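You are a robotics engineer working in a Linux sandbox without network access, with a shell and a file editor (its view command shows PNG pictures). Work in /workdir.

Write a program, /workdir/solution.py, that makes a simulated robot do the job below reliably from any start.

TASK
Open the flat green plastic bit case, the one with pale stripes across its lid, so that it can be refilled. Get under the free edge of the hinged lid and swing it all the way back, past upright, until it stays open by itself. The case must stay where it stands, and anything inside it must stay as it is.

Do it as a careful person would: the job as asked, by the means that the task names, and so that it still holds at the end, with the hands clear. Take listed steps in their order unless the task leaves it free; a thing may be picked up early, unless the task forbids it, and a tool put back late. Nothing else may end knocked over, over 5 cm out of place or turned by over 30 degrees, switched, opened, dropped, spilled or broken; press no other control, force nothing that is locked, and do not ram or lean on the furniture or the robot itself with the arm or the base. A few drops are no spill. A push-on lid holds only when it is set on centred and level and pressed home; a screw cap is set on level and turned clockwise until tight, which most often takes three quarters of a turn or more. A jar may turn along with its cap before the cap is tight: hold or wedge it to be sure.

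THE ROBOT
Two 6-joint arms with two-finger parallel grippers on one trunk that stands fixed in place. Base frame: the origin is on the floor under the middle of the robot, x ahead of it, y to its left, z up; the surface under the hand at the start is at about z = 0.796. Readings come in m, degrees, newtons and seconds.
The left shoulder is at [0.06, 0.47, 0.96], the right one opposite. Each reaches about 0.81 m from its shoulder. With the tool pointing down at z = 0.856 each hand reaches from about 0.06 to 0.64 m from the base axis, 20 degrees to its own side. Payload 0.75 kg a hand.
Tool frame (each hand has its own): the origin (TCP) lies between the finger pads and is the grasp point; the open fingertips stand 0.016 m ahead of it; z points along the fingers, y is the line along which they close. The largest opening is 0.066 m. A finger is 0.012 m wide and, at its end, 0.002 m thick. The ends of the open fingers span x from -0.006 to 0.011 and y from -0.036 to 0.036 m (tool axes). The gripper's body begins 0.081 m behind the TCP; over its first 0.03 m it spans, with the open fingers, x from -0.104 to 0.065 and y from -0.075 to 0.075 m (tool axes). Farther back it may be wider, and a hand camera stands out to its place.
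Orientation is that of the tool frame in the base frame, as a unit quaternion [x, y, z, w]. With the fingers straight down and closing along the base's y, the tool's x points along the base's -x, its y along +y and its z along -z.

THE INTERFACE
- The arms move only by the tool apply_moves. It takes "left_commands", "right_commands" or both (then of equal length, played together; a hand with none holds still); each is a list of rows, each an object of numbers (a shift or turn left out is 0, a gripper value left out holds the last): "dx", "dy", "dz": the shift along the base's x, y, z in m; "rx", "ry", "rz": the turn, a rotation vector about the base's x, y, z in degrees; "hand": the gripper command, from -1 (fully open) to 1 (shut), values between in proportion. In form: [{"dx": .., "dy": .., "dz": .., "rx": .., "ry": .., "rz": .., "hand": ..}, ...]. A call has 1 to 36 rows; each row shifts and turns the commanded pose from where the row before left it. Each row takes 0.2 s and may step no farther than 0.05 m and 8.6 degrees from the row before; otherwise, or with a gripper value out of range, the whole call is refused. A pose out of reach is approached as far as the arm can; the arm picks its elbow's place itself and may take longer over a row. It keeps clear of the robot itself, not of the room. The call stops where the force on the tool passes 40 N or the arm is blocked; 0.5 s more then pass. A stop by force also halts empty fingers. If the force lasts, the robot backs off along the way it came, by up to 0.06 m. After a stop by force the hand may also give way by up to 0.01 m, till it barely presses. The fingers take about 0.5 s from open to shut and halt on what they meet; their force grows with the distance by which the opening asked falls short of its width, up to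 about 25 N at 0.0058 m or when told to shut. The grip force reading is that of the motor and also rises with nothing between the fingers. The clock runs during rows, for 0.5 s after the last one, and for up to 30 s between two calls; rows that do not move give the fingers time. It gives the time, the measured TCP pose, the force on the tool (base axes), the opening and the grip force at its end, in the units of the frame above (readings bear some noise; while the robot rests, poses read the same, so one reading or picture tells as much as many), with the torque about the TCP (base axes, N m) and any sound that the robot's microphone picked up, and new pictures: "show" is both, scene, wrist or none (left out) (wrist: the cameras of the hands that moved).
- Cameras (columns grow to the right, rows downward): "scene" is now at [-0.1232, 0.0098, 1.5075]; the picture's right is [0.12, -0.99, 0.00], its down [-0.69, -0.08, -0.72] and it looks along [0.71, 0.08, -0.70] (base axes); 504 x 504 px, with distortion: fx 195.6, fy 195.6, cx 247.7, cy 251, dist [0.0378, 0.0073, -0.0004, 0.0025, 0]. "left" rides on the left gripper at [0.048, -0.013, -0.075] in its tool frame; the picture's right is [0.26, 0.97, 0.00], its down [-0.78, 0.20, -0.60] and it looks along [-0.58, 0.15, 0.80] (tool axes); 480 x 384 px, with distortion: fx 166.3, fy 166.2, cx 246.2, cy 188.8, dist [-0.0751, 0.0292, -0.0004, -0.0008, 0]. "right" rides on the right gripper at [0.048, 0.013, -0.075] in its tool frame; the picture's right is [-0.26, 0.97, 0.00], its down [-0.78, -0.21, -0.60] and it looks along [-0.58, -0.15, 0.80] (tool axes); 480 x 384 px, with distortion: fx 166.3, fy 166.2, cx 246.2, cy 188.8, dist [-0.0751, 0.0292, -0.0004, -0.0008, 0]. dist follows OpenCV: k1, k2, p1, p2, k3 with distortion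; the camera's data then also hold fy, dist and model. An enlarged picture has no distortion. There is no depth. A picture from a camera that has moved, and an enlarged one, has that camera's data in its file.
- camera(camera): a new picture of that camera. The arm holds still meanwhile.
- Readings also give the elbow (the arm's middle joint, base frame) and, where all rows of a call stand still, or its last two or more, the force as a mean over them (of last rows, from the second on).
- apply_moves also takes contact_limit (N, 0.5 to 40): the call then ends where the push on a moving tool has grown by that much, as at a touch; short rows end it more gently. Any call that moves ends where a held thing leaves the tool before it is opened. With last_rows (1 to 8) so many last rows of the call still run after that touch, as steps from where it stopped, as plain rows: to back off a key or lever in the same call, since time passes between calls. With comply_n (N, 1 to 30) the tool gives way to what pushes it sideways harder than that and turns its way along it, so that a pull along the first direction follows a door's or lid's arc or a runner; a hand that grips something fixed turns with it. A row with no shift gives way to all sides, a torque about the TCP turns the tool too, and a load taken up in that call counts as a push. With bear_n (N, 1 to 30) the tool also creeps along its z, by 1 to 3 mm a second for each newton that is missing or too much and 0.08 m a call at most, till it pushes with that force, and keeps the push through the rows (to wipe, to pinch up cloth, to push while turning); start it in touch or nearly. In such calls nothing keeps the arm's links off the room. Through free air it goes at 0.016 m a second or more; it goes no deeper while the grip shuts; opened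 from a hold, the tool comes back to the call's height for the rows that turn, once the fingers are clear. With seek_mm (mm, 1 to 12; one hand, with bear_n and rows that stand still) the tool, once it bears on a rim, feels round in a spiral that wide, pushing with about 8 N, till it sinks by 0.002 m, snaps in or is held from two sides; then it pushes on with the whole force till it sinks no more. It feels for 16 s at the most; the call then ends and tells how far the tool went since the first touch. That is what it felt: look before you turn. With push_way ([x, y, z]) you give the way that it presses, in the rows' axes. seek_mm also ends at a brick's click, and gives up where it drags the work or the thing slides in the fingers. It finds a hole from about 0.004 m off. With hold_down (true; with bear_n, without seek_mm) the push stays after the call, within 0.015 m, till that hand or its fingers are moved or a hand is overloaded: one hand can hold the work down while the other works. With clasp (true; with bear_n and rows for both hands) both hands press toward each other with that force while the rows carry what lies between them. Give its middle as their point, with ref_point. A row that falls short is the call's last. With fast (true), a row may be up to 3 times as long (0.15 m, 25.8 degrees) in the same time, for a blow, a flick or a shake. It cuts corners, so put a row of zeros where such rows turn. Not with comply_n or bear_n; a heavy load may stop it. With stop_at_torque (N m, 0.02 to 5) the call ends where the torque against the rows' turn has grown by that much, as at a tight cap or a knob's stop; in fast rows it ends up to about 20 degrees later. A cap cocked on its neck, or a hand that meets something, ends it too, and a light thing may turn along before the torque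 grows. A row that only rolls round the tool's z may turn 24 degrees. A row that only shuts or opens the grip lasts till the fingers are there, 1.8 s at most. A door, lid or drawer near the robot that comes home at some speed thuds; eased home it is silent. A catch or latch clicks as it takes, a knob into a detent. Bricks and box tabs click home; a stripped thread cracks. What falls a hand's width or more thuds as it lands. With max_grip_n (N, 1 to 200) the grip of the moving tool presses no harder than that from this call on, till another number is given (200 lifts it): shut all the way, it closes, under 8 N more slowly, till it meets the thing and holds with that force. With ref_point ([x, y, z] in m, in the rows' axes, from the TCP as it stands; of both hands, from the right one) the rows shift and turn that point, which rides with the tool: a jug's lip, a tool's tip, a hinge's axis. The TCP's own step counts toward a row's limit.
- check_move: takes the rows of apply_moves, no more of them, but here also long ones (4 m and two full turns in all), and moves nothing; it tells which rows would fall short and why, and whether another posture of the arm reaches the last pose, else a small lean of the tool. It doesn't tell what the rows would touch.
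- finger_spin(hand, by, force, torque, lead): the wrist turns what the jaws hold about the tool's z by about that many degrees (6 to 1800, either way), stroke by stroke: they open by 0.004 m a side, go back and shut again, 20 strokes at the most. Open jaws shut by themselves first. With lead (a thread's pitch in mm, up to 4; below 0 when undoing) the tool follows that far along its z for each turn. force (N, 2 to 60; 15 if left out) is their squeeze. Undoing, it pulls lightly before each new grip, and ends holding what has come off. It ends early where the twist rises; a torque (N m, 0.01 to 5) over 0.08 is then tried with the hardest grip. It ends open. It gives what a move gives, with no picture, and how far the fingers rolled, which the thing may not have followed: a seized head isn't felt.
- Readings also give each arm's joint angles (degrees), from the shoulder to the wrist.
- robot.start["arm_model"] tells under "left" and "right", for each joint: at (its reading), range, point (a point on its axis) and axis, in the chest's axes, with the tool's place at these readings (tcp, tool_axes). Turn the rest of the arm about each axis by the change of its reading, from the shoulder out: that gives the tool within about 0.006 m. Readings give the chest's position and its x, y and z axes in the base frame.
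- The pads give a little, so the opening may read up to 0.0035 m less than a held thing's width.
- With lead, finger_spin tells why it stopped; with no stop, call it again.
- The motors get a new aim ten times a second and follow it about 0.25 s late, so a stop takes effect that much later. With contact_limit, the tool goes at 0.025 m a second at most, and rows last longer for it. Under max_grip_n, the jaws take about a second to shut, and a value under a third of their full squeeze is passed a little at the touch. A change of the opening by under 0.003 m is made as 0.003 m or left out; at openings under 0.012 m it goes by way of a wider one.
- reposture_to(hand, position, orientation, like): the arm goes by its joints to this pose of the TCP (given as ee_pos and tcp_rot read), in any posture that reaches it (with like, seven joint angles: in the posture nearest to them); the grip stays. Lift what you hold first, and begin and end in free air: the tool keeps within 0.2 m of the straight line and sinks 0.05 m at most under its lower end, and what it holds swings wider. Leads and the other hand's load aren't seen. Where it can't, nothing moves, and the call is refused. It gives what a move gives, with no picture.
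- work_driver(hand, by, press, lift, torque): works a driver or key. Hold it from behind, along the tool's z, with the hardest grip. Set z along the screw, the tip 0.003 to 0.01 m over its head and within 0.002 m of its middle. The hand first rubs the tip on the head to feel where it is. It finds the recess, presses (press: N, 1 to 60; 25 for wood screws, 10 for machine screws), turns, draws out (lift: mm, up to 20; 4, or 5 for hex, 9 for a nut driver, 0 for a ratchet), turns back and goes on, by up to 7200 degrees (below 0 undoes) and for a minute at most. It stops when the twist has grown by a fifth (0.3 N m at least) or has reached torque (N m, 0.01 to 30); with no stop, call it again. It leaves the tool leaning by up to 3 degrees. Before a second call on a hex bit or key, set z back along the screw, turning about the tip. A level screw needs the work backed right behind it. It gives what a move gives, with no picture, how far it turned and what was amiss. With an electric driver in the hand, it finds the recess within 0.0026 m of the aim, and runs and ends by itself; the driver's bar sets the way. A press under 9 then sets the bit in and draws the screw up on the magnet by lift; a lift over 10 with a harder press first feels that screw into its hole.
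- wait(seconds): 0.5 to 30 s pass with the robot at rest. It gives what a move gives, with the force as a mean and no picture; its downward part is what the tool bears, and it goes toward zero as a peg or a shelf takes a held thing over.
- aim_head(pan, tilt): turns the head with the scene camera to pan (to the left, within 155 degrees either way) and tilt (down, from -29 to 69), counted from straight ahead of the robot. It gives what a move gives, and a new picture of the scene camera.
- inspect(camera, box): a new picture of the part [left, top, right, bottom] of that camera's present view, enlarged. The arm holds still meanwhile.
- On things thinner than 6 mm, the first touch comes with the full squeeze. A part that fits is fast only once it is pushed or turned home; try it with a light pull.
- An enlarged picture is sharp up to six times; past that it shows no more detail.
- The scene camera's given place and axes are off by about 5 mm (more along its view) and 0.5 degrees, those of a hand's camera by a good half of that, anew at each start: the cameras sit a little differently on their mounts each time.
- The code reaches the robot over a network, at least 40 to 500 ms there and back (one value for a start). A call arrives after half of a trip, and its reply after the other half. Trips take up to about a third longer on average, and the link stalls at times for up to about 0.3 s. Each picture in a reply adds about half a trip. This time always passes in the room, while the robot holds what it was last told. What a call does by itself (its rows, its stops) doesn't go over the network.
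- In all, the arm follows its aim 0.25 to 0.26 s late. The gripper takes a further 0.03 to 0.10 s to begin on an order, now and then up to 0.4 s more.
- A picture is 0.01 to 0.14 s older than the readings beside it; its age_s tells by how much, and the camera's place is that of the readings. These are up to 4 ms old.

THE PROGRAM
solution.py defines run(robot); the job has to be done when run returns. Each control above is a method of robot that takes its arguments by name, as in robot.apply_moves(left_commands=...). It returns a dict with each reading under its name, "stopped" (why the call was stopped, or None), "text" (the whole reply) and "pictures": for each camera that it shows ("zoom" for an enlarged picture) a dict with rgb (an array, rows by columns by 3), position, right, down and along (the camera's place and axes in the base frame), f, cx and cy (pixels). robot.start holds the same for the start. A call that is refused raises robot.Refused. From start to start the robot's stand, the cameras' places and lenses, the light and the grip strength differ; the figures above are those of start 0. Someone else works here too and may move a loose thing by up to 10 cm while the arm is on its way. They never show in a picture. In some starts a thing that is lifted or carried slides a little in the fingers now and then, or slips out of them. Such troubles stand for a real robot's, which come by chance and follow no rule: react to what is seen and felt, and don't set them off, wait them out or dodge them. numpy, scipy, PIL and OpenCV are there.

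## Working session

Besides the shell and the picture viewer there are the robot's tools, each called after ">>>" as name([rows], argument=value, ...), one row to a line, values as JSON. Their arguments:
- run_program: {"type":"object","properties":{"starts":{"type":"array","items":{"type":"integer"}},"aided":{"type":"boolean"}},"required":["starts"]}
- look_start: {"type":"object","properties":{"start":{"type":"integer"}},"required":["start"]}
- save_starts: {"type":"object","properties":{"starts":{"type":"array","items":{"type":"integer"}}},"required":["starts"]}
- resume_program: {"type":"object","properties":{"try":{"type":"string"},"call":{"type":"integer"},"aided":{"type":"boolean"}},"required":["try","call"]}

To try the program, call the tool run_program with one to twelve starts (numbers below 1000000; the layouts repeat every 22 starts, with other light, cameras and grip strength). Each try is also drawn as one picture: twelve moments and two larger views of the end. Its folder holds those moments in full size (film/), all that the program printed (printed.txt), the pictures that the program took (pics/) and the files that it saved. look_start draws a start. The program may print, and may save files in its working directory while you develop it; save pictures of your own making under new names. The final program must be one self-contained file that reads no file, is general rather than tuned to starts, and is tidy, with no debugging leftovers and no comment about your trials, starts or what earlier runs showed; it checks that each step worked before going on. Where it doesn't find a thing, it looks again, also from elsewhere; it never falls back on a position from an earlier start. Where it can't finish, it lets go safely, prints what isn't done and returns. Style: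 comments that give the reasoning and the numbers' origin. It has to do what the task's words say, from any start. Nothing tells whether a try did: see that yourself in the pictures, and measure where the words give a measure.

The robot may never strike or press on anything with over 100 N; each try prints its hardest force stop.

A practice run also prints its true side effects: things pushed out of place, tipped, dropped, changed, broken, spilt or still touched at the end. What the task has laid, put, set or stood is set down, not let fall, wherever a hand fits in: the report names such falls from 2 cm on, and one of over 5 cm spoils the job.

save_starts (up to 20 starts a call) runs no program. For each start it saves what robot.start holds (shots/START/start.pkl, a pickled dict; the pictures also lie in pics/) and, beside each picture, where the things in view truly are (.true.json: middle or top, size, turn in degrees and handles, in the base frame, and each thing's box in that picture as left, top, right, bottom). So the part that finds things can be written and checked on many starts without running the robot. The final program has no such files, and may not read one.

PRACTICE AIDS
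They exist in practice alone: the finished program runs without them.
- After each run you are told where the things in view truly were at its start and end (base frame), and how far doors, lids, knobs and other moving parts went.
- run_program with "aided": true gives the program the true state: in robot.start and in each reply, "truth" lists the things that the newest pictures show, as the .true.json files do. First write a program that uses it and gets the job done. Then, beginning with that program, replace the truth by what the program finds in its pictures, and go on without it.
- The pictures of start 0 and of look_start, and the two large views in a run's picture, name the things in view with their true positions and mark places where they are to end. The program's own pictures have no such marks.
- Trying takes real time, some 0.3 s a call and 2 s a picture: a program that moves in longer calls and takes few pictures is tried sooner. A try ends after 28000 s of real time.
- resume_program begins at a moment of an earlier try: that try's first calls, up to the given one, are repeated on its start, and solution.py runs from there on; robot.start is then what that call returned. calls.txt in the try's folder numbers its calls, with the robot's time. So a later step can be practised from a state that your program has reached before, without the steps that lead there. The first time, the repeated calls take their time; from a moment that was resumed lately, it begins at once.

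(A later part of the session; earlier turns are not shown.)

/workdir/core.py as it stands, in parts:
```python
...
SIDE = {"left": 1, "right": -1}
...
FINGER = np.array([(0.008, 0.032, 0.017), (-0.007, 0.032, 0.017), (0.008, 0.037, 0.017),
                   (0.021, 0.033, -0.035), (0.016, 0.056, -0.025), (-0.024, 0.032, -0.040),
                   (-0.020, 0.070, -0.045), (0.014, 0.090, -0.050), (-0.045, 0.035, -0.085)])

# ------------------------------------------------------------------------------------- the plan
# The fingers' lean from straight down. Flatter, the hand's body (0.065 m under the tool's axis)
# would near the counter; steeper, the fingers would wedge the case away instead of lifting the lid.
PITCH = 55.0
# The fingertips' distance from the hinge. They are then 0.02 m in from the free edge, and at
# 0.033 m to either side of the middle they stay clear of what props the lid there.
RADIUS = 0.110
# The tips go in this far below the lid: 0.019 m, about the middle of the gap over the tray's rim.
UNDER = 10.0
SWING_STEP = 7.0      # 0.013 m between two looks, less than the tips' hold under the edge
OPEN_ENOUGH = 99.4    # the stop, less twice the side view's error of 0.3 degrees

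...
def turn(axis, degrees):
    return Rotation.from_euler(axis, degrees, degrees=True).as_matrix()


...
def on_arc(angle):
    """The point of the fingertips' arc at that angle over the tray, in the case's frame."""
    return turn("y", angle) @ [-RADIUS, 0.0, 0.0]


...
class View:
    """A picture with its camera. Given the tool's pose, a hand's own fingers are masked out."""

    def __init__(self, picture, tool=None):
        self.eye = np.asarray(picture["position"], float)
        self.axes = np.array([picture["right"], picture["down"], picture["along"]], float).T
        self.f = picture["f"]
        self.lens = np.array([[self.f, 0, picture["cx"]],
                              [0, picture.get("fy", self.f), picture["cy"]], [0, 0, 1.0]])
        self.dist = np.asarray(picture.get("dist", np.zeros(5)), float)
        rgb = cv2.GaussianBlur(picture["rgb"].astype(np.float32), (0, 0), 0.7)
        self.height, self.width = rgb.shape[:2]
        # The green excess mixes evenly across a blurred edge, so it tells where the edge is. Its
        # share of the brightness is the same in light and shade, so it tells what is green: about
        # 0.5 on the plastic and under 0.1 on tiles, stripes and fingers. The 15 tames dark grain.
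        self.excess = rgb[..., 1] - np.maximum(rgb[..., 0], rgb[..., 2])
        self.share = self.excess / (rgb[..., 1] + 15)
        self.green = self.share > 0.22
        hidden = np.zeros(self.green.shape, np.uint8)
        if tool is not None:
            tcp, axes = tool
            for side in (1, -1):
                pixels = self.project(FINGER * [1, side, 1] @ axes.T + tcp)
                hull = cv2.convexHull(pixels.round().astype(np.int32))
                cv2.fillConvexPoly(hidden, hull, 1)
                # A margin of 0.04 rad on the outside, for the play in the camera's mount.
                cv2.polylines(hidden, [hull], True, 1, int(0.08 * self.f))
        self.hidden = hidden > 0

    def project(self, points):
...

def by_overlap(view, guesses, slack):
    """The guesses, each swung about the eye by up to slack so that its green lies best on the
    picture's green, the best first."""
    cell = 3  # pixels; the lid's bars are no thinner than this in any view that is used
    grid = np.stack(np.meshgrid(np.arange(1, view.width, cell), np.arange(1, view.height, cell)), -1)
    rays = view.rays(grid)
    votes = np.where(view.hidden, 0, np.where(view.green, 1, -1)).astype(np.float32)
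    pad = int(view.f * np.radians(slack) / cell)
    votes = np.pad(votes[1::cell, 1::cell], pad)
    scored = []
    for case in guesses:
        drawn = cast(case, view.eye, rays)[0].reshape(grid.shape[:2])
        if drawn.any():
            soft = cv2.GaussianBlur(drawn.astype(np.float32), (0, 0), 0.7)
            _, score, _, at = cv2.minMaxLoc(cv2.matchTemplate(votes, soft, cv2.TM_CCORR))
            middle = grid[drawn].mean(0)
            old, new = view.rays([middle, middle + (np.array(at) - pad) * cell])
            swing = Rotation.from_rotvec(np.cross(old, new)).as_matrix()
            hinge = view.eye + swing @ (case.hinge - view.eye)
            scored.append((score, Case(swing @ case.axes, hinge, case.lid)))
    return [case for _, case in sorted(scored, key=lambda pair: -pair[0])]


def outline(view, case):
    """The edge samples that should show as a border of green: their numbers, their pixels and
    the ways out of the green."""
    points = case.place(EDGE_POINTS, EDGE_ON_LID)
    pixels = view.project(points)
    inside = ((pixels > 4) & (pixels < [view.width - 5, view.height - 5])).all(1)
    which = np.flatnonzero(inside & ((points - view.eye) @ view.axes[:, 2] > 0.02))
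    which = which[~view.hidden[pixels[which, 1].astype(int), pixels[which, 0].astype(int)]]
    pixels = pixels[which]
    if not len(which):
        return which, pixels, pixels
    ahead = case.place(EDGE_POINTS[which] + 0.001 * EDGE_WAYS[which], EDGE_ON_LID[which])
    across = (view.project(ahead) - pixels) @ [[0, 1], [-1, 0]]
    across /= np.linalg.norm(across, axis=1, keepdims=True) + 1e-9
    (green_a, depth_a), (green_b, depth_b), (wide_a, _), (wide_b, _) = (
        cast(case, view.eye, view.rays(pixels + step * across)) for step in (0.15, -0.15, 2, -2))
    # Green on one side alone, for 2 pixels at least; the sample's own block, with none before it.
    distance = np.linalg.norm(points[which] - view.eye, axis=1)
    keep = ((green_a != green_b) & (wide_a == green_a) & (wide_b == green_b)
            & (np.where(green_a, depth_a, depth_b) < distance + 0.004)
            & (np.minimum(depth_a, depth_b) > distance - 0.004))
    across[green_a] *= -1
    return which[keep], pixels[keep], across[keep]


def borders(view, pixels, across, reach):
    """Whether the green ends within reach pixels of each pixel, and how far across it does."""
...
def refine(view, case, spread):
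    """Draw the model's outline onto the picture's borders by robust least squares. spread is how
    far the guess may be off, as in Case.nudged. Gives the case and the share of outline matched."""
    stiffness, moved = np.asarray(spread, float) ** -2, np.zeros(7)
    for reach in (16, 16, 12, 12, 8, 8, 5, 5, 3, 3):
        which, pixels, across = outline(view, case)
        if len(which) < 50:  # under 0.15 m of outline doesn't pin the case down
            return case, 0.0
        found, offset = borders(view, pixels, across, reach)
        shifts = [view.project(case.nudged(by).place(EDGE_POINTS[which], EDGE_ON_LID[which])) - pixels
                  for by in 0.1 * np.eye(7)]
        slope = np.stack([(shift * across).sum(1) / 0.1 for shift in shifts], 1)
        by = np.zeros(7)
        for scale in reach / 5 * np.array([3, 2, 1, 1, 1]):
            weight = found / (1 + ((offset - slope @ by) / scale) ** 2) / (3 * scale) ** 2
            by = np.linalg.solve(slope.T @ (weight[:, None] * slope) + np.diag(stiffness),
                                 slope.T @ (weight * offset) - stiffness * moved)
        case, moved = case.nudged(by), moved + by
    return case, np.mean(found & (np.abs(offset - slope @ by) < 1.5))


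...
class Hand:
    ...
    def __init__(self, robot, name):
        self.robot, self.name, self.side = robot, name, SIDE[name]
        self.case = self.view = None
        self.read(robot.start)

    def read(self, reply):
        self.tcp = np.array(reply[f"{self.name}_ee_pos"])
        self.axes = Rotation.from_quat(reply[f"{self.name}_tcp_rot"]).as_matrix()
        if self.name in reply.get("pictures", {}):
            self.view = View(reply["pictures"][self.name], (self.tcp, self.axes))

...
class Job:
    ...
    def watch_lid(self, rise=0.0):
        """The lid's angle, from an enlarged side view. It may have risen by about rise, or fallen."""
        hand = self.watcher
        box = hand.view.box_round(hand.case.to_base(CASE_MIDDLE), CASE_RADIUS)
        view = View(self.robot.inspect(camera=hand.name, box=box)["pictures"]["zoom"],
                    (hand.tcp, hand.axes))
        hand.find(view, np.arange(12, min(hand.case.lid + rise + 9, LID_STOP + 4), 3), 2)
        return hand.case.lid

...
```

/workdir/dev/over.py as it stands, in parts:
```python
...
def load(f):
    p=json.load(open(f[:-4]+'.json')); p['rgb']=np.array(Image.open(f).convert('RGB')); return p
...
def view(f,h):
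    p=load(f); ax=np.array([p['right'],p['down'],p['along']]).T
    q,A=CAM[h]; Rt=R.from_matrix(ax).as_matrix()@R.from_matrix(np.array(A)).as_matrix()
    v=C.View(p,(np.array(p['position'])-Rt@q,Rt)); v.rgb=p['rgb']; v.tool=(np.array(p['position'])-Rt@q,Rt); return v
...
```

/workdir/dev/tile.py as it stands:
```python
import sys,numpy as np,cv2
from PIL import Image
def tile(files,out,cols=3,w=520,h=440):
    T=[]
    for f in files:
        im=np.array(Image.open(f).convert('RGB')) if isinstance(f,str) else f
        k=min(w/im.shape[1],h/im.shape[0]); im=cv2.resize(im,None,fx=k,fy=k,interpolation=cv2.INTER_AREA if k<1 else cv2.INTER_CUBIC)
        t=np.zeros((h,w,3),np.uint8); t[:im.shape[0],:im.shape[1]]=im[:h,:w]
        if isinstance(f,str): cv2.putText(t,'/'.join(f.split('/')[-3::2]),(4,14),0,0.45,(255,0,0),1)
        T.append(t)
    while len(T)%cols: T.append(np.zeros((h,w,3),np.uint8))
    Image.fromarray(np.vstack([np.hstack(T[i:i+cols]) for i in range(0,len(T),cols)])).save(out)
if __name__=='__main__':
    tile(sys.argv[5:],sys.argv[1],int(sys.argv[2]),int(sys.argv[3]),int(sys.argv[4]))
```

View /workdir/dev/o2.png

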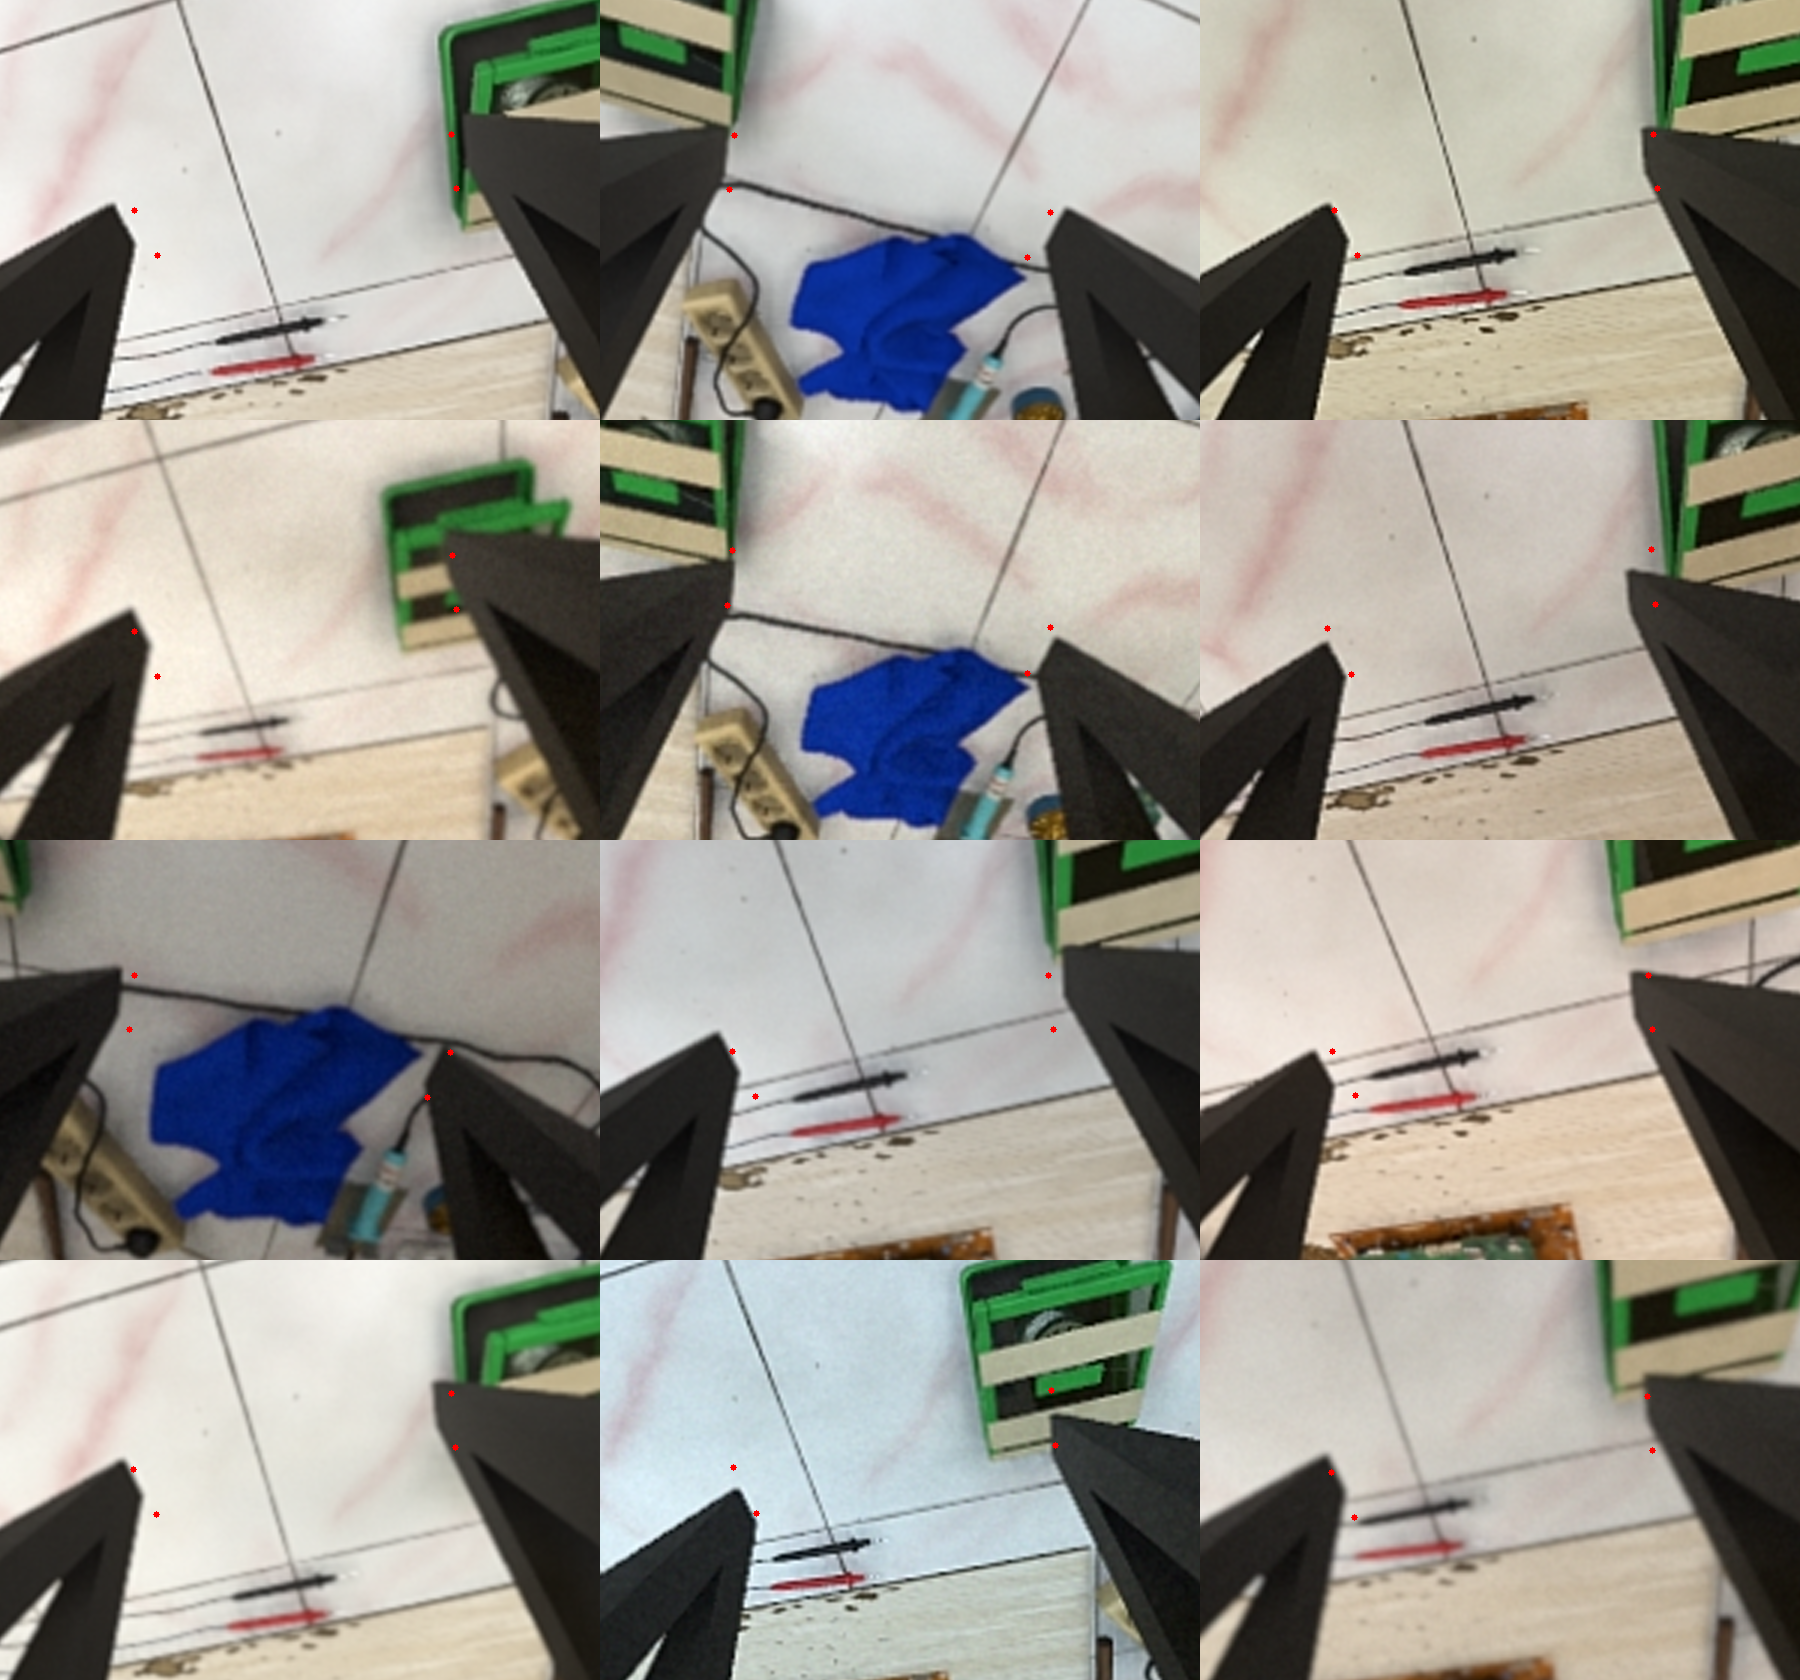

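```bash
cd /workdir && cat > dev/t6.py <<'E'
import sys,pickle,numpy as np,cv2
sys.path.insert(0,'/workdir'); sys.path.insert(0,'/workdir/dev')
import core as C
from scipy.spatial.transform import Rotation as R
from scipy.optimize import minimize
from tile import tile
S=[]
for s in range(40):
    st=pickle.load(open(f'shots/{s}/start.pkl','rb'))
    for h in('left','right'):
        p=st['pictures'][h]; tcp=np.array(st[h+'_ee_pos']); A=R.from_quat(st[h+'_tcp_rot']).as_matrix()
        v=C.View(p); v.rgb=p['rgb']; v.g=np.log(p['rgb'].max(2).astype(np.float32)+15); S.append((s,h,v,tcp,A))
def poly(q):
    bx,cx,ax,ay,dx,by=q
    return np.array([(ax,ay,-0.010),(bx,by,0.016),(cx,0.033,0.016),(dx,0.033,-0.010)])
def samples(P):
    pts=[];nx=[]
    for sg in(1,-1):
        Q=P*[1,sg,1]
        for i in range(3):
            t=np.linspace(.08,.92,[20,8,20][i])[:,None]; pts.append(Q[i]+t*(Q[i+1]-Q[i])); nx.append(np.tile(sg*(Q[i+1]-Q[i]),(len(t),1)))
    return np.vstack(pts),np.vstack(nx)
def score(v,tcp,A,P,offs,blur,img=None):
    pts,d=samples(P); px=v.project(pts@A.T+tcp); n=(v.project((pts+0.01*d)@A.T+tcp)-px)@[[0,1],[-1,0]]; n/=np.linalg.norm(n,axis=1,keepdims=True)
    u=v.project(((pts[None]-offs[:,None])@A.T+tcp).reshape(-1,3)).reshape(len(offs),-1,2)
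    g=img if img is not None else cv2.GaussianBlur(v.lin,(0,0),blur)
    a,b=(cv2.remap(g,(u+k*blur*n).astype(np.float32),None,cv2.INTER_LINEAR) for k in(1,-1))
    return (b-a).mean(1)
def grid(h,st): a=np.arange(-h,h+1e-9,st); return np.stack(np.meshgrid(a,a,a),-1).reshape(-1,3)
def cal(v,tcp,A,P):
    o=np.zeros(3)
    for h,st,bl in((.016,.002,2.),(.003,.0005,1.),(.0008,.0002,1.)):
        G=o+grid(h,st); sc=score(v,tcp,A,P,G,bl); o=G[sc.argmax()]
    return o,sc.max()
for s,h,v,tcp,A in S:
    m=v.rgb.max(2).astype(np.float32); v.lin=np.clip(m/np.percentile(m,90),0,1); v.b=cv2.GaussianBlur(v.lin,(0,0),1.)
q=np.array([.0055,-.004,.013,.045,-.016,.0335])
if __name__=='__main__':
  for it in range(5):
    P=poly(q); r=[cal(v,tcp,A,P) for s,h,v,tcp,A in S]; O=np.array([a for a,b in r]); sc=np.array([b for a,b in r])
    print(it,(q*1e3).round(2),'score',sc.mean().round(4),sc.min().round(3),'mean',(O*[[1,1 if x[1]=='left' else -1,1] for x in S]).mean(0).round(4)*1e3,'sd',O.std(0).round(4)*1e3)
    sg=np.array([[1,1 if x[1]=='left' else -1,1] for x in S])
    f=lambda z:-np.mean([score(v,tcp,A,poly(z[:6]/1e3),(o+z[6:]*g/1e3)[None],1.,v.b)[0] for (s,h,v,tcp,A),o,g in list(zip(S,O,sg))[::1]])
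    z=minimize(f,np.r_[q*1e3,0,0,0],method='Powell',options=dict(xtol=.03,ftol=1e-4,maxfev=350)).x; q=z[:6]/1e3
    dx=(O[:,0].mean()+z[6]/1e3); q[[0,1,2,4]]-=dx
  P=poly(q); T=[]
  for i,(s,h,v,tcp,A) in enumerate(S):
    o,sc=cal(v,tcp,A,P); print(s,h,(o*1e3).round(1),round(sc,2),end=' | ' if i%4<3 else '\n')
    if (s,h) in [(0,'right'),(1,'left'),(3,'right'),(16,'right'),(17,'left'),(23,'right')]:
        k=3; im=cv2.resize(v.rgb,None,fx=k,fy=k,interpolation=cv2.INTER_CUBIC)
        for u in v.project((samples(P)[0]-o)@A.T+tcp): cv2.circle(im,tuple(((u+.5)*k-.5).round().astype(int).tolist()),1,(255,0,0),-1)
        T.append(im[100*k:240*k,150*k:350*k])
  tile(T,'dev/o2.png',3,600,420); print(P)
E
time python3 dev/t6.py
```

```text
0 [  5.5  -4.   13.   45.  -16.   33.5] score 0.0822 0.029 mean [-8.1  8.4 -9.7] sd [ 7.6 10.7  8.6]
1 [12.99 11.95 21.66 43.1  -9.17 33.98] score 0.0995 0.043 mean [-0.8 10.3 -8. ] sd [ 5.9 12.2  9.2]
2 [13.67 13.22 22.51 42.04 -7.63 34.07] score 0.103 0.044 mean [-0.7 10.2 -6. ] sd [ 6.2 12.3  8.8]
3 [14.41 14.12 23.26 42.04 -7.   34.07] score 0.1033 0.043 mean [-0.3 10.3 -5.8] sd [ 6.2 12.2  9.6]
4 [14.69 14.49 23.57 40.81 -6.7  33.87] score 0.1041 0.044 mean [ 0.2 10.5 -5.7] sd [ 6.1 12.1  9.3]
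0 left [ 7.3 11.3 -7.1] 0.1 | 0 right [  5.  -15.5   1.5] 0.06 | 1 left [ 3.2  9.8 -9.1] 0.1 | 1 right [  5.2  -8.8 -15.3] 0.11
2 left [-4.3 12.3  2.6] 0.12 | 2 right [ 10.7 -13.6 -16.6] 0.11 | 3 left [-4.2  9.2  4.9] 0.11 | 3 right [-3.8  6.5  9.4] 0.04
4 left [ 0.3  5.7 -1.7] 0.12 | 4 right [  4.1  -7.7 -14.7] 0.1 | 5 left [-0.5  9.5  2.5] 0.14 | 5 right [  4.9 -16.7 -15.1] 0.1
6 left [ 1.  10.5 -4.7] 0.13 | 6 right [ 13.9 -15.4 -11.3] 0.06 | 7 left [ 10.3   9.  -14.9] 0.12 | 7 right [ -0.3 -10.9  -0.9] 0.1
8 left [ 1.2 15.3  4.2] 0.12 | 8 right [  0.8 -10.3 -18.2] 0.12 | 9 left [-2.7 17.1 -6.4] 0.11 | 9 right [ -1.5 -15.5  -2. ] 0.09
10 left [  9.5  12.  -15.3] 0.12 | 10 right [ -8.7 -11.3   4.1] 0.14 | 11 left [-0.6 10.3  4.7] 0.12 | 11 right [  3.  -16.9  -4.8] 0.12
12 left [-2.2 -9.3 14.4] 0.04 | 12 right [  5.2 -12.  -16.8] 0.06 | 13 left [ -2.8   5.  -15.3] 0.1 | 13 right [ -1. -15. -18.] 0.12
14 left [-6.8  3.9  8.7] 0.13 | 14 right [ -2.2 -10.   -9.7] 0.12 | 15 left [-10.5  14.3   2. ] 0.06 | 15 right [ -2.5 -14.5 -10.2] 0.11
16 left [  6.7  10.7 -14.9] 0.1 | 16 right [ -0.8 -16.2 -13.4] 0.1 | 17 left [-10.7  17.   12.2] 0.07 | 17 right [  3.4 -13.1 -13.3] 0.1
18 left [-0. 12. -9.] 0.11 | 18 right [  4.5 -11.8 -10. ] 0.13 | 19 left [ 2.8  6.5 -4.1] 0.11 | 19 right [-7.7  1.2 14.4] 0.1
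20 left [  4.2   9.6 -10.6] 0.13 | 20 right [  0.8 -12.  -13.4] 0.13 | 21 left [-7.7 -6.  13.8] 0.16 | 21 right [ -2.8 -15.5 -17.8] 0.12
22 left [ 6.8 15.7 -6.4] 0.08 | 22 right [  1.2 -14.7 -11.4] 0.05 | 23 left [  6.5   8.5 -17.8] 0.11 | 23 right [-0.8  0.6 -3.3] 0.11
24 left [-1.5 16.3 -4. ] 0.14 | 24 right [  4.7 -12.5 -18.8] 0.11 | 25 left [-3.3 13.7 -2.4] 0.12 | 25 right [-7.8 -1.1 13.7] 0.11
26 left [-6.5  0.9 14.8] 0.11 | 26 right [  2.2 -14.2 -13.4] 0.13 | 27 left [ 3.2  9.1 -3.6] 0.12 | 27 right [-6.7  5.5 12.6] 0.11
28 left [ 1.6 12.8 -7.2] 0.09 | 28 right [-17.5 -12.4 -14.7] 0.06 | 29 left [ 6.9 -9.2 -2.8] 0.1 | 29 right [  1.7 -16.   -3.6] 0.08
30 left [-0.  10.5  3. ] 0.13 | 30 right [ -2.8 -11.3 -19.6] 0.1 | 31 left [-11.7   3.9   6.4] 0.12 | 31 right [  2.3 -16.5 -14.6] 0.11
32 left [-5.8 16.   0.9] 0.12 | 32 right [ -4.5 -19.2  -9.7] 0.12 | 33 left [ 2.8 13.8  3.9] 0.13 | 33 right [  1.5 -15.7  -4.3] 0.14
34 left [ 4.3 17.4  3.8] 0.08 | 34 right [ 12.5 -14.5 -14. ] 0.07 | 35 left [-11.7   3.    1.4] 0.09 | 35 right [ -3.3 -17.7 -18.3] 0.09
36 left [-9.   0.7  5.5] 0.11 | 36 right [-1.2 -4.9 -6.4] 0.11 | 37 left [-7.3 16.6  9.1] 0.08 | 37 right [ -4.8 -17.4  -9.8] 0.11
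38 left [  7.2  15.3 -15.1] 0.11 | 38 right [ 11.9 -16.  -11.8] 0.08 | 39 left [-11.3  16.9   2.2] 0.05 | 39 right [ -1.3 -10.  -13.6] 0.11
[[ 0.02340057  0.04053117 -0.01      ]
 [ 0.01451937  0.03387004  0.016     ]
 [ 0.01431926  0.033       0.016     ]
 [-0.00687354  0.033      -0.01      ]]
real	0m56.457s
user	1m19.435s
sys	0m7.350s
```

View /workdir/dev/o2.png

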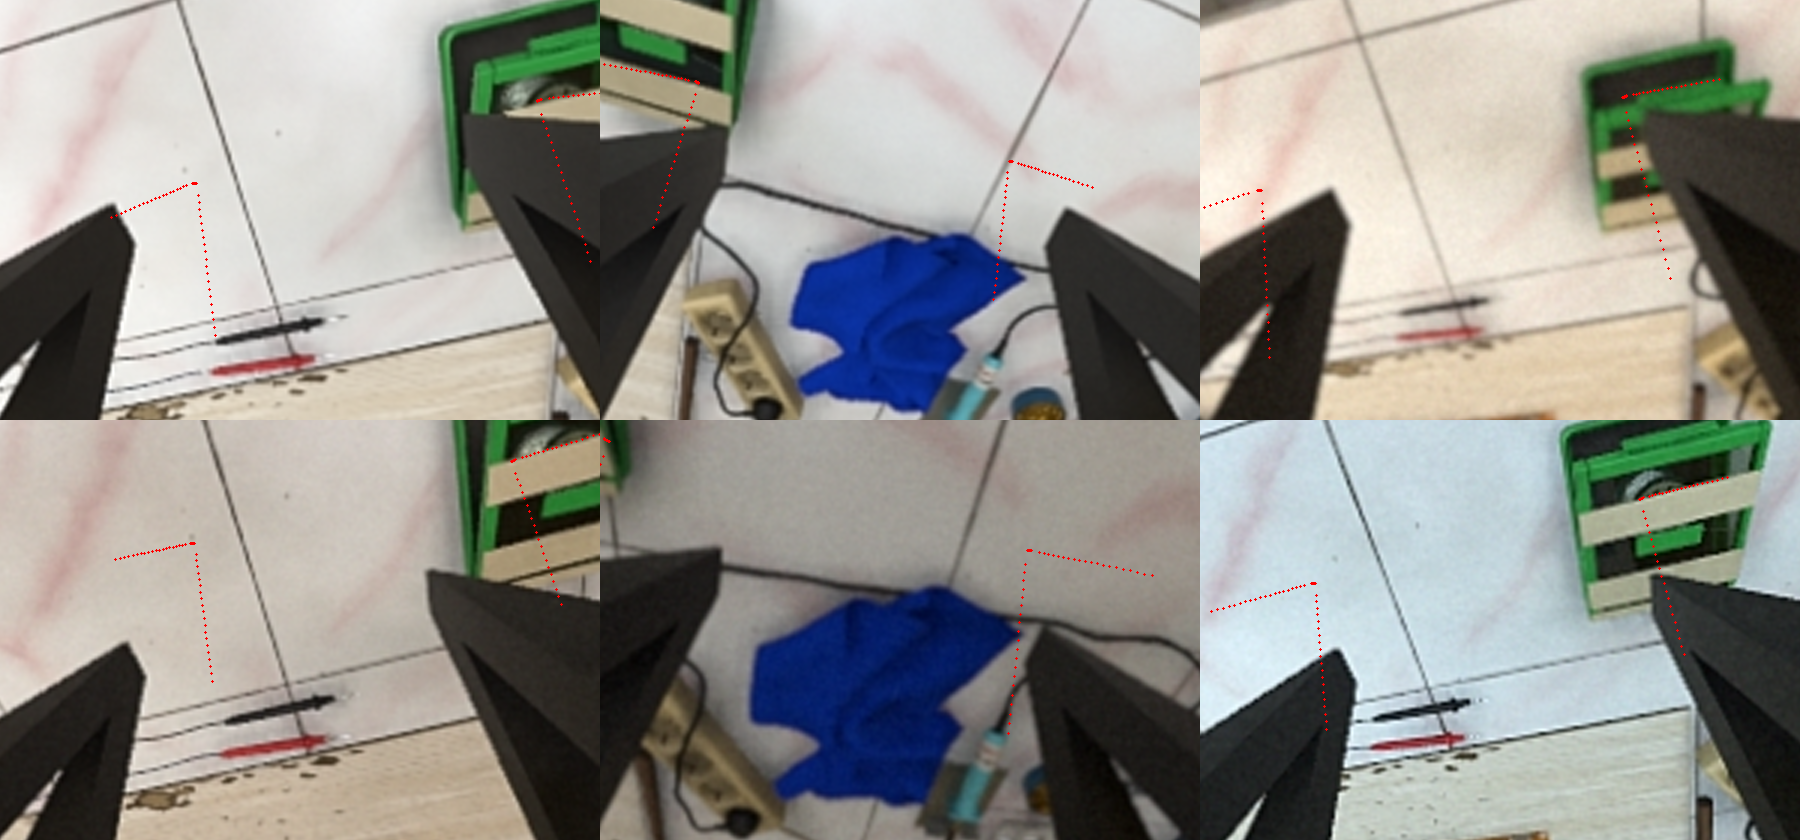

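```bash
cd /workdir && sed -i 's/return (b-a).mean(1)/return (a-b).mean(1)/' dev/t6.py && time python3 dev/t6.py
```

```text
0 [  5.5  -4.   13.   45.  -16.   33.5] score 0.193 0.15 mean [-3.8  0.4  4.2] sd [2.8 1.8 4.8]
1 [ 9.94 -0.21 15.22 45.53 -5.51 33.48] score 0.3169 0.227 mean [0.6 0.2 1.2] sd [2.5 1.7 3.1]
2 [ 9.35 -0.99 14.44 45.61 -5.45 32.92] score 0.3243 0.238 mean [-0.   0.2  1.1] sd [2.5 1.7 3. ]
3 [ 9.4  -0.93 14.43 45.61 -5.48 32.87] score 0.3245 0.238 mean [-0.   0.2  1.2] sd [2.5 1.7 3. ]
4 [ 9.43 -0.92 14.45 45.64 -5.47 32.83] score 0.3245 0.238 mean [0.  0.2 1.2] sd [2.5 1.7 3. ]
0 left [ 2.2 -0.5  1.3] 0.29 | 0 right [-3.3 -1.   8.3] 0.34 | 1 left [-1.   0.2  5.2] 0.33 | 1 right [ 4.5 -1.7 -3.8] 0.32
2 left [-1.3  0.3 -0.9] 0.31 | 2 right [ 2.3  1.3 -2.2] 0.41 | 3 left [-1.5 -2.   3.2] 0.27 | 3 right [-0.7 -0.2 -3.1] 0.28
4 left [-0.  -1.5 -0.5] 0.28 | 4 right [-0.5 -0.2 -0.3] 0.28 | 5 left [ 1.  -1.3 -3.5] 0.31 | 5 right [ 1.7 -1.5  1.8] 0.32
6 left [-0.5  0.7  5.7] 0.29 | 6 right [1.8 3.3 3.4] 0.34 | 7 left [ 4.  -0.8  2.2] 0.33 | 7 right [1.5 0.5 1. ] 0.32
8 left [0.7 0.3 0.6] 0.33 | 8 right [-1.5  0.7 -2.7] 0.36 | 9 left [3.8 3.3 1.5] 0.32 | 9 right [-1.8 -0.2 -0. ] 0.34
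10 left [ 1.7 -1.5  1.4] 0.34 | 10 right [-4.  -0.8  5.5] 0.42 | 11 left [-1.3 -0.   2.8] 0.29 | 11 right [-2.3 -1.5  7.3] 0.35
12 left [ 0.2 -1.2  2.3] 0.26 | 12 right [-2.7  0.8  2.1] 0.33 | 13 left [-1.3  1.   6.8] 0.31 | 13 right [ 2.5  2.  -1.3] 0.35
14 left [ 1.5 -0.5 -1.3] 0.31 | 14 right [-3.3 -2.3  2.1] 0.38 | 15 left [-5.   2.3  3.7] 0.33 | 15 right [2.5 2.5 1. ] 0.37
16 left [0.3 1.8 2.6] 0.24 | 16 right [ 8.5  4.  -4.7] 0.39 | 17 left [2.  2.5 0.5] 0.31 | 17 right [-0.   0.3  1.2] 0.31
18 left [0.8 3.3 0.2] 0.3 | 18 right [-1.3 -2.5  2.8] 0.37 | 19 left [-1.2 -2.   0.6] 0.29 | 19 right [ 2.7  1.7 -6.3] 0.28
20 left [0.7 0.2 1.9] 0.28 | 20 right [-3.8 -2.   4.6] 0.37 | 21 left [-2.3  3.  -0.4] 0.33 | 21 right [1.7 3.  0.4] 0.36
22 left [-1.8 -2.5  0.3] 0.28 | 22 right [ 1.7  2.2 -2.9] 0.34 | 23 left [-0.5 -1.5 -1.8] 0.33 | 23 right [7.5 0.5 1. ] 0.41
24 left [ 0.2 -0.   0.3] 0.35 | 24 right [-0.5 -0.5 -1.5] 0.33 | 25 left [ 1.3  1.8 -4. ] 0.31 | 25 right [ 1.  -0.   0.8] 0.33
26 left [ 2.   0.5 -0.5] 0.25 | 26 right [1.5 2.  1.2] 0.36 | 27 left [-0.7  0.5  2.4] 0.3 | 27 right [-1.  -2.3  5.3] 0.36
28 left [-3.   1.8  6. ] 0.26 | 28 right [ 2.  -2.  -0.3] 0.32 | 29 left [0.3 4.7 1.9] 0.3 | 29 right [-1.  -2.   2.7] 0.32
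30 left [ 3.5 -0.   1. ] 0.32 | 30 right [-3.5  0.2  6.6] 0.33 | 31 left [-3.8  1.2  1.5] 0.29 | 31 right [-2.  -1.2  5.5] 0.31
32 left [ 4.   1.3 -5. ] 0.33 | 32 right [-1.7 -0.5 -0.4] 0.36 | 33 left [-0.2  2.   4. ] 0.35 | 33 right [-1.5 -2.3  5.5] 0.39
34 left [-0.   2.8  3.5] 0.37 | 34 right [ 3.5  2.2 -2.3] 0.39 | 35 left [-3.   0.2  0.7] 0.29 | 35 right [-0.5  1.7  0.3] 0.35
36 left [-2.  -1.2  1.3] 0.27 | 36 right [-0.9  2.8  3.8] 0.36 | 37 left [-3.5  1.3  4.3] 0.32 | 37 right [-3.5  0.5  5.2] 0.35
38 left [-3.1  0.5 -3.3] 0.28 | 38 right [ 0.5  0.7 -0.2] 0.38 | 39 left [-0.3  0.5  0.9] 0.26 | 39 right [ 0.5 -0.  -1.5] 0.33
[[ 0.01444664  0.04564174 -0.01      ]
 [ 0.00942673  0.03283265  0.016     ]
 [-0.00091955  0.033       0.016     ]
 [-0.00547069  0.033      -0.01      ]]
real	0m54.784s
user	1m16.824s
sys	0m7.162s
```

View /workdir/dev/o2.png

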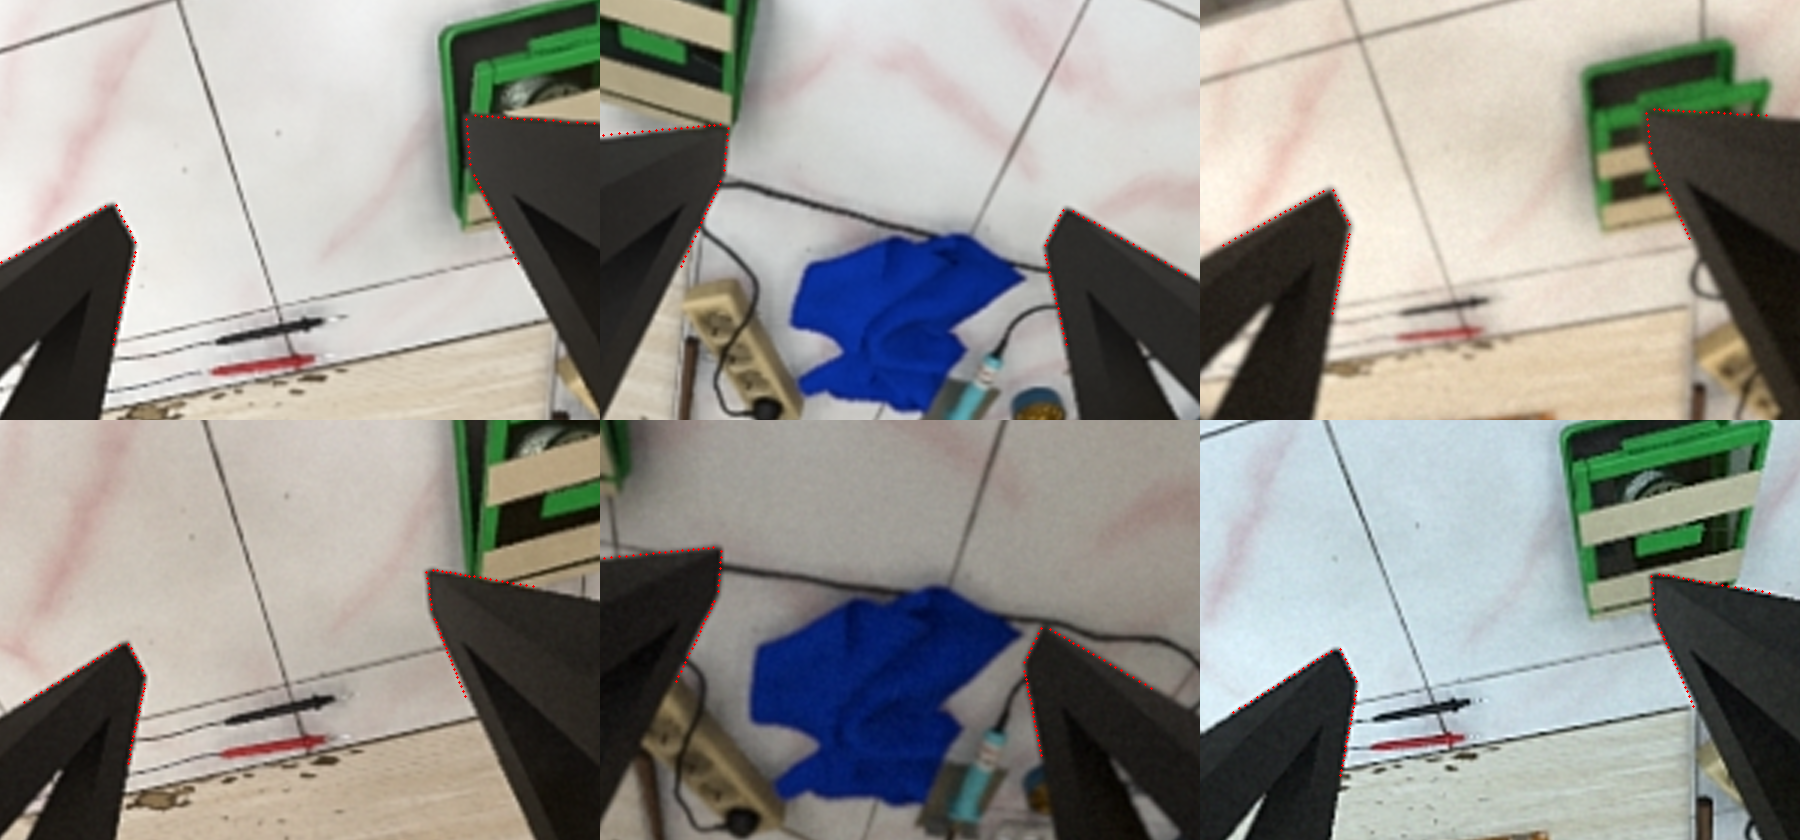

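```bash
cd /workdir && cp core.py dev/core_v1.py && python3 - <<'E'
s=open('core.py').read()
def rep(a,b):
    global s
    assert s.count(a)==1,(s.count(a),a)
    s=s.replace(a,b)
rep('''                   (-0.020, 0.070, -0.045), (0.014, 0.090, -0.050), (-0.045, 0.035, -0.085)])
''','''                   (-0.020, 0.070, -0.045), (0.014, 0.090, -0.050), (-0.045, 0.035, -0.085)])
# The exact outline of that finger's last 0.026 m, as measured from the hand's pictures.
FINGER_END = np.array([(0.0144, 0.0456, -0.010), (0.0094, 0.033, 0.016),
                       (-0.0009, 0.033, 0.016), (-0.0055, 0.033, -0.010)])
''')
rep('''# The fingertips' distance from the hinge. They are then 0.02 m in from the free edge, and at
# 0.033 m to either side of the middle they stay clear of what props the lid there.
RADIUS = 0.110
# The tips go in this far below the lid: 0.019 m, about the middle of the gap over the tray's rim.
UNDER = 10.0
SWING_STEP = 7.0      # 0.013 m between two looks, less than the tips' hold under the edge
''','''# The fingertips' distance from the hinge, by their angle over the tray. They go 0.02 m in from
# the free edge; at 0.033 m to either side of the middle they stay clear of what props the lid
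# there. Higher up they keep 0.02 m short of the lid's front bar, by which they would lift the case.
ARC_ANGLES, ARC_RADII = [20.0, 60.0], [0.110, 0.100]
# The tips go in this far below the lid: 0.023 m, as the leaning finger rises 0.02 m to the edge.
UNDER = 12.0
SWING_STEP = 7.0      # 0.013 m between two looks, less than the tips' hold under the edge
''')
rep('''    return turn("y", angle) @ [-RADIUS, 0.0, 0.0]''','''    return turn("y", angle) @ [-np.interp(angle, ARC_ANGLES, ARC_RADII), 0.0, 0.0]''')
rep('''    """A picture with its camera. Given the tool's pose, a hand's own fingers are masked out."""

    def __init__(self, picture, tool=None):
        self.eye = np.asarray(picture["position"], float)
''','''    """A picture with its camera. For a hand's camera, the hand corrects the camera's place, and
    its fingers are masked out."""

    def __init__(self, picture, hand=None):
        self.eye = np.asarray(picture["position"], float)
''')
rep('''        self.green = self.share > 0.22
        hidden = np.zeros(self.green.shape, np.uint8)
        if tool is not None:
            tcp, axes = tool
            for side in (1, -1):
                pixels = self.project(FINGER * [1, side, 1] @ axes.T + tcp)
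                hull = cv2.convexHull(pixels.round().astype(np.int32))
                cv2.fillConvexPoly(hidden, hull, 1)
                # A margin of 0.04 rad on the outside, for the play in the camera's mount.
                cv2.polylines(hidden, [hull], True, 1, int(0.08 * self.f))
''','''        self.green = self.share > 0.22
        self.light = np.minimum(rgb.max(2) / np.percentile(rgb.max(2), 90), 1).astype(np.float32)
        hidden = np.zeros(self.green.shape, np.uint8)
        if hand is not None:
            self.eye = self.eye + hand.axes @ hand.mount
            for side in (1, -1):
                pixels = self.project(FINGER * [1, side, 1] @ hand.axes.T + hand.tcp)
                hull = cv2.convexHull(pixels.round().astype(np.int32))
                cv2.fillConvexPoly(hidden, hull, 1)
                cv2.polylines(hidden, [hull], True, 1, int(0.04 * self.f))  # 2 mm more, for blur
''')
rep('''def by_overlap(view, guesses, slack):''','''def mount_error(view, tcp, axes):
    """How far a hand's camera sits off its place (tool frame), or None if the picture doesn't
    tell: the shift that lays the outline of the open, black fingers on the strongest borders."""
    lines = [np.linspace(a, b, count + 2)[1:-1] * [1, side, 1] for side in (1, -1)
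             for a, b, count in zip(FINGER_END, FINGER_END[1:], (20, 8, 20))]
    ways = [np.gradient(view.project(line @ axes.T + tcp), axis=0) * np.sign(line[0, 1])
            for line in lines]
    outward = np.vstack(ways) @ [[0, 1], [-1, 0]]
    outward /= np.linalg.norm(outward, axis=1, keepdims=True)
    points, error = np.vstack(lines), np.zeros(3)
    # Out to five times the given error of 3 mm, then finer. Here a mm is about 1.6 pixels.
    for reach, blur in ((0.016, 2.0), (0.003, 1.0)):
        errors = error + reach * np.mgrid[-1:1:17j, -1:1:17j, -1:1:17j].reshape(3, -1).T
        pixels = view.project((points - errors[:, None]).reshape(-1, 3) @ axes.T + tcp)
        pixels = pixels.reshape(len(errors), -1, 2)
        light = cv2.GaussianBlur(view.light, (0, 0), blur)
        outside, inside = (cv2.remap(light, (pixels + step * outward).astype(np.float32), None,
                                     cv2.INTER_LINEAR) for step in (blur, -blur))
        contrast = (outside - inside).mean(1)
        error = errors[contrast.argmax()]
    return error, contrast.max()


def by_overlap(view, guesses, slack):''')
rep('''    """The edge samples that should show as a border of green: their numbers, their pixels and
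    the ways out of the green."""''','''    """The edge samples that should show as a border of green: their numbers, their pixels, the
    ways out of the green and their weights."""''')
rep('''        return which, pixels, pixels
''','''        return which, pixels, pixels, which
''')
rep('''    across /= np.linalg.norm(across, axis=1, keepdims=True) + 1e-9
    (green_a''','''    stretch = np.linalg.norm(across, axis=1) + 1e-9  # pixels a mm along the edge
    across /= stretch[:, None]
    (green_a''')
rep('''    return which[keep], pixels[keep], across[keep]
''','''    # Samples that crowd closer than 3 pixels, as on an edge seen end-on, count for less.
    return which[keep], pixels[keep], across[keep], np.minimum(stretch[keep], 1)
''')
rep('''        which, pixels, across = outline(view, case)
''','''        which, pixels, across, worth = outline(view, case)
''')
rep('''weight = found / (1 +''','''weight = worth * found / (1 +''')
rep('''    return case, np.mean(found & (np.abs(offset - slope @ by) < 1.5))''','''    return case, np.average(found & (np.abs(offset - slope @ by) < 1.5), weights=worth)''')
rep('''        self.case = self.view = None
        self.read(robot.start)''','''        self.case = self.view = None
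        self.mount = np.zeros(3)  # the camera's offset from its given place, in the tool frame
        self.read(robot.start)''')
rep('''View(reply["pictures"][self.name], (self.tcp, self.axes))''','''View(reply["pictures"][self.name], self)''')
rep('''        view = View(self.robot.inspect(camera=hand.name, box=box)["pictures"]["zoom"],
                    (hand.tcp, hand.axes))
''','''        view = View(self.robot.inspect(camera=hand.name, box=box)["pictures"]["zoom"], hand)
''')
open('core.py','w').write(s)
E
cat > dev/t7.py <<'E'
import sys,pickle,json,glob,os,time,numpy as np
sys.path.insert(0,'/workdir')
import core as C
from PIL import Image
from scipy.spatial.transform import Rotation as R
def load(f):
    p=json.load(open(f[:-4]+'.json')); p['rgb']=np.array(Image.open(f).convert('RGB')); return p
for d in sys.argv[1:]:
    L,st=pickle.load(open(d+'/log.pkl','rb'))
    for h in('left','right'):
        out=[]
        for f in sorted(glob.glob(d+f'/pics/*_{h}.png'))[:9]:
            i=int(os.path.basename(f)[:3]); o=st if i==0 else L[i-1][2]
            tcp=np.array(o[h+'_ee_pos']); A=R.from_quat(o[h+'_tcp_rot']).as_matrix(); v=C.View(load(f))
            t=time.time(); e,c=C.mount_error(v,tcp,A); t=time.time()-t
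            out.append(','.join(f'{x:.1f}' for x in (e+(v.eye-tcp)@A-[.048,-.013*C.SIDE[h],-.075])*1e3)+f'({c:.2f})')
        print(d[9:],h,' '.join(out),f'{t:.2f}s')
E
python3 dev/t7.py runs/007_start0 runs/008_start*
```

```text
start0 left 1.5,0.7,1.4(0.27) 1.8,0.7,0.8(0.17) 0.07sTraceback (most recent call last):
  File "/workdir/dev/t7.py", line 14, in <module>
    tcp=np.array(o[h+'_ee_pos']); A=R.from_quat(o[h+'_tcp_rot']).as_matrix(); v=C.View(load(f))
                 ~^^^^^^^^^^^^^
KeyError: 'right_ee_pos'
```

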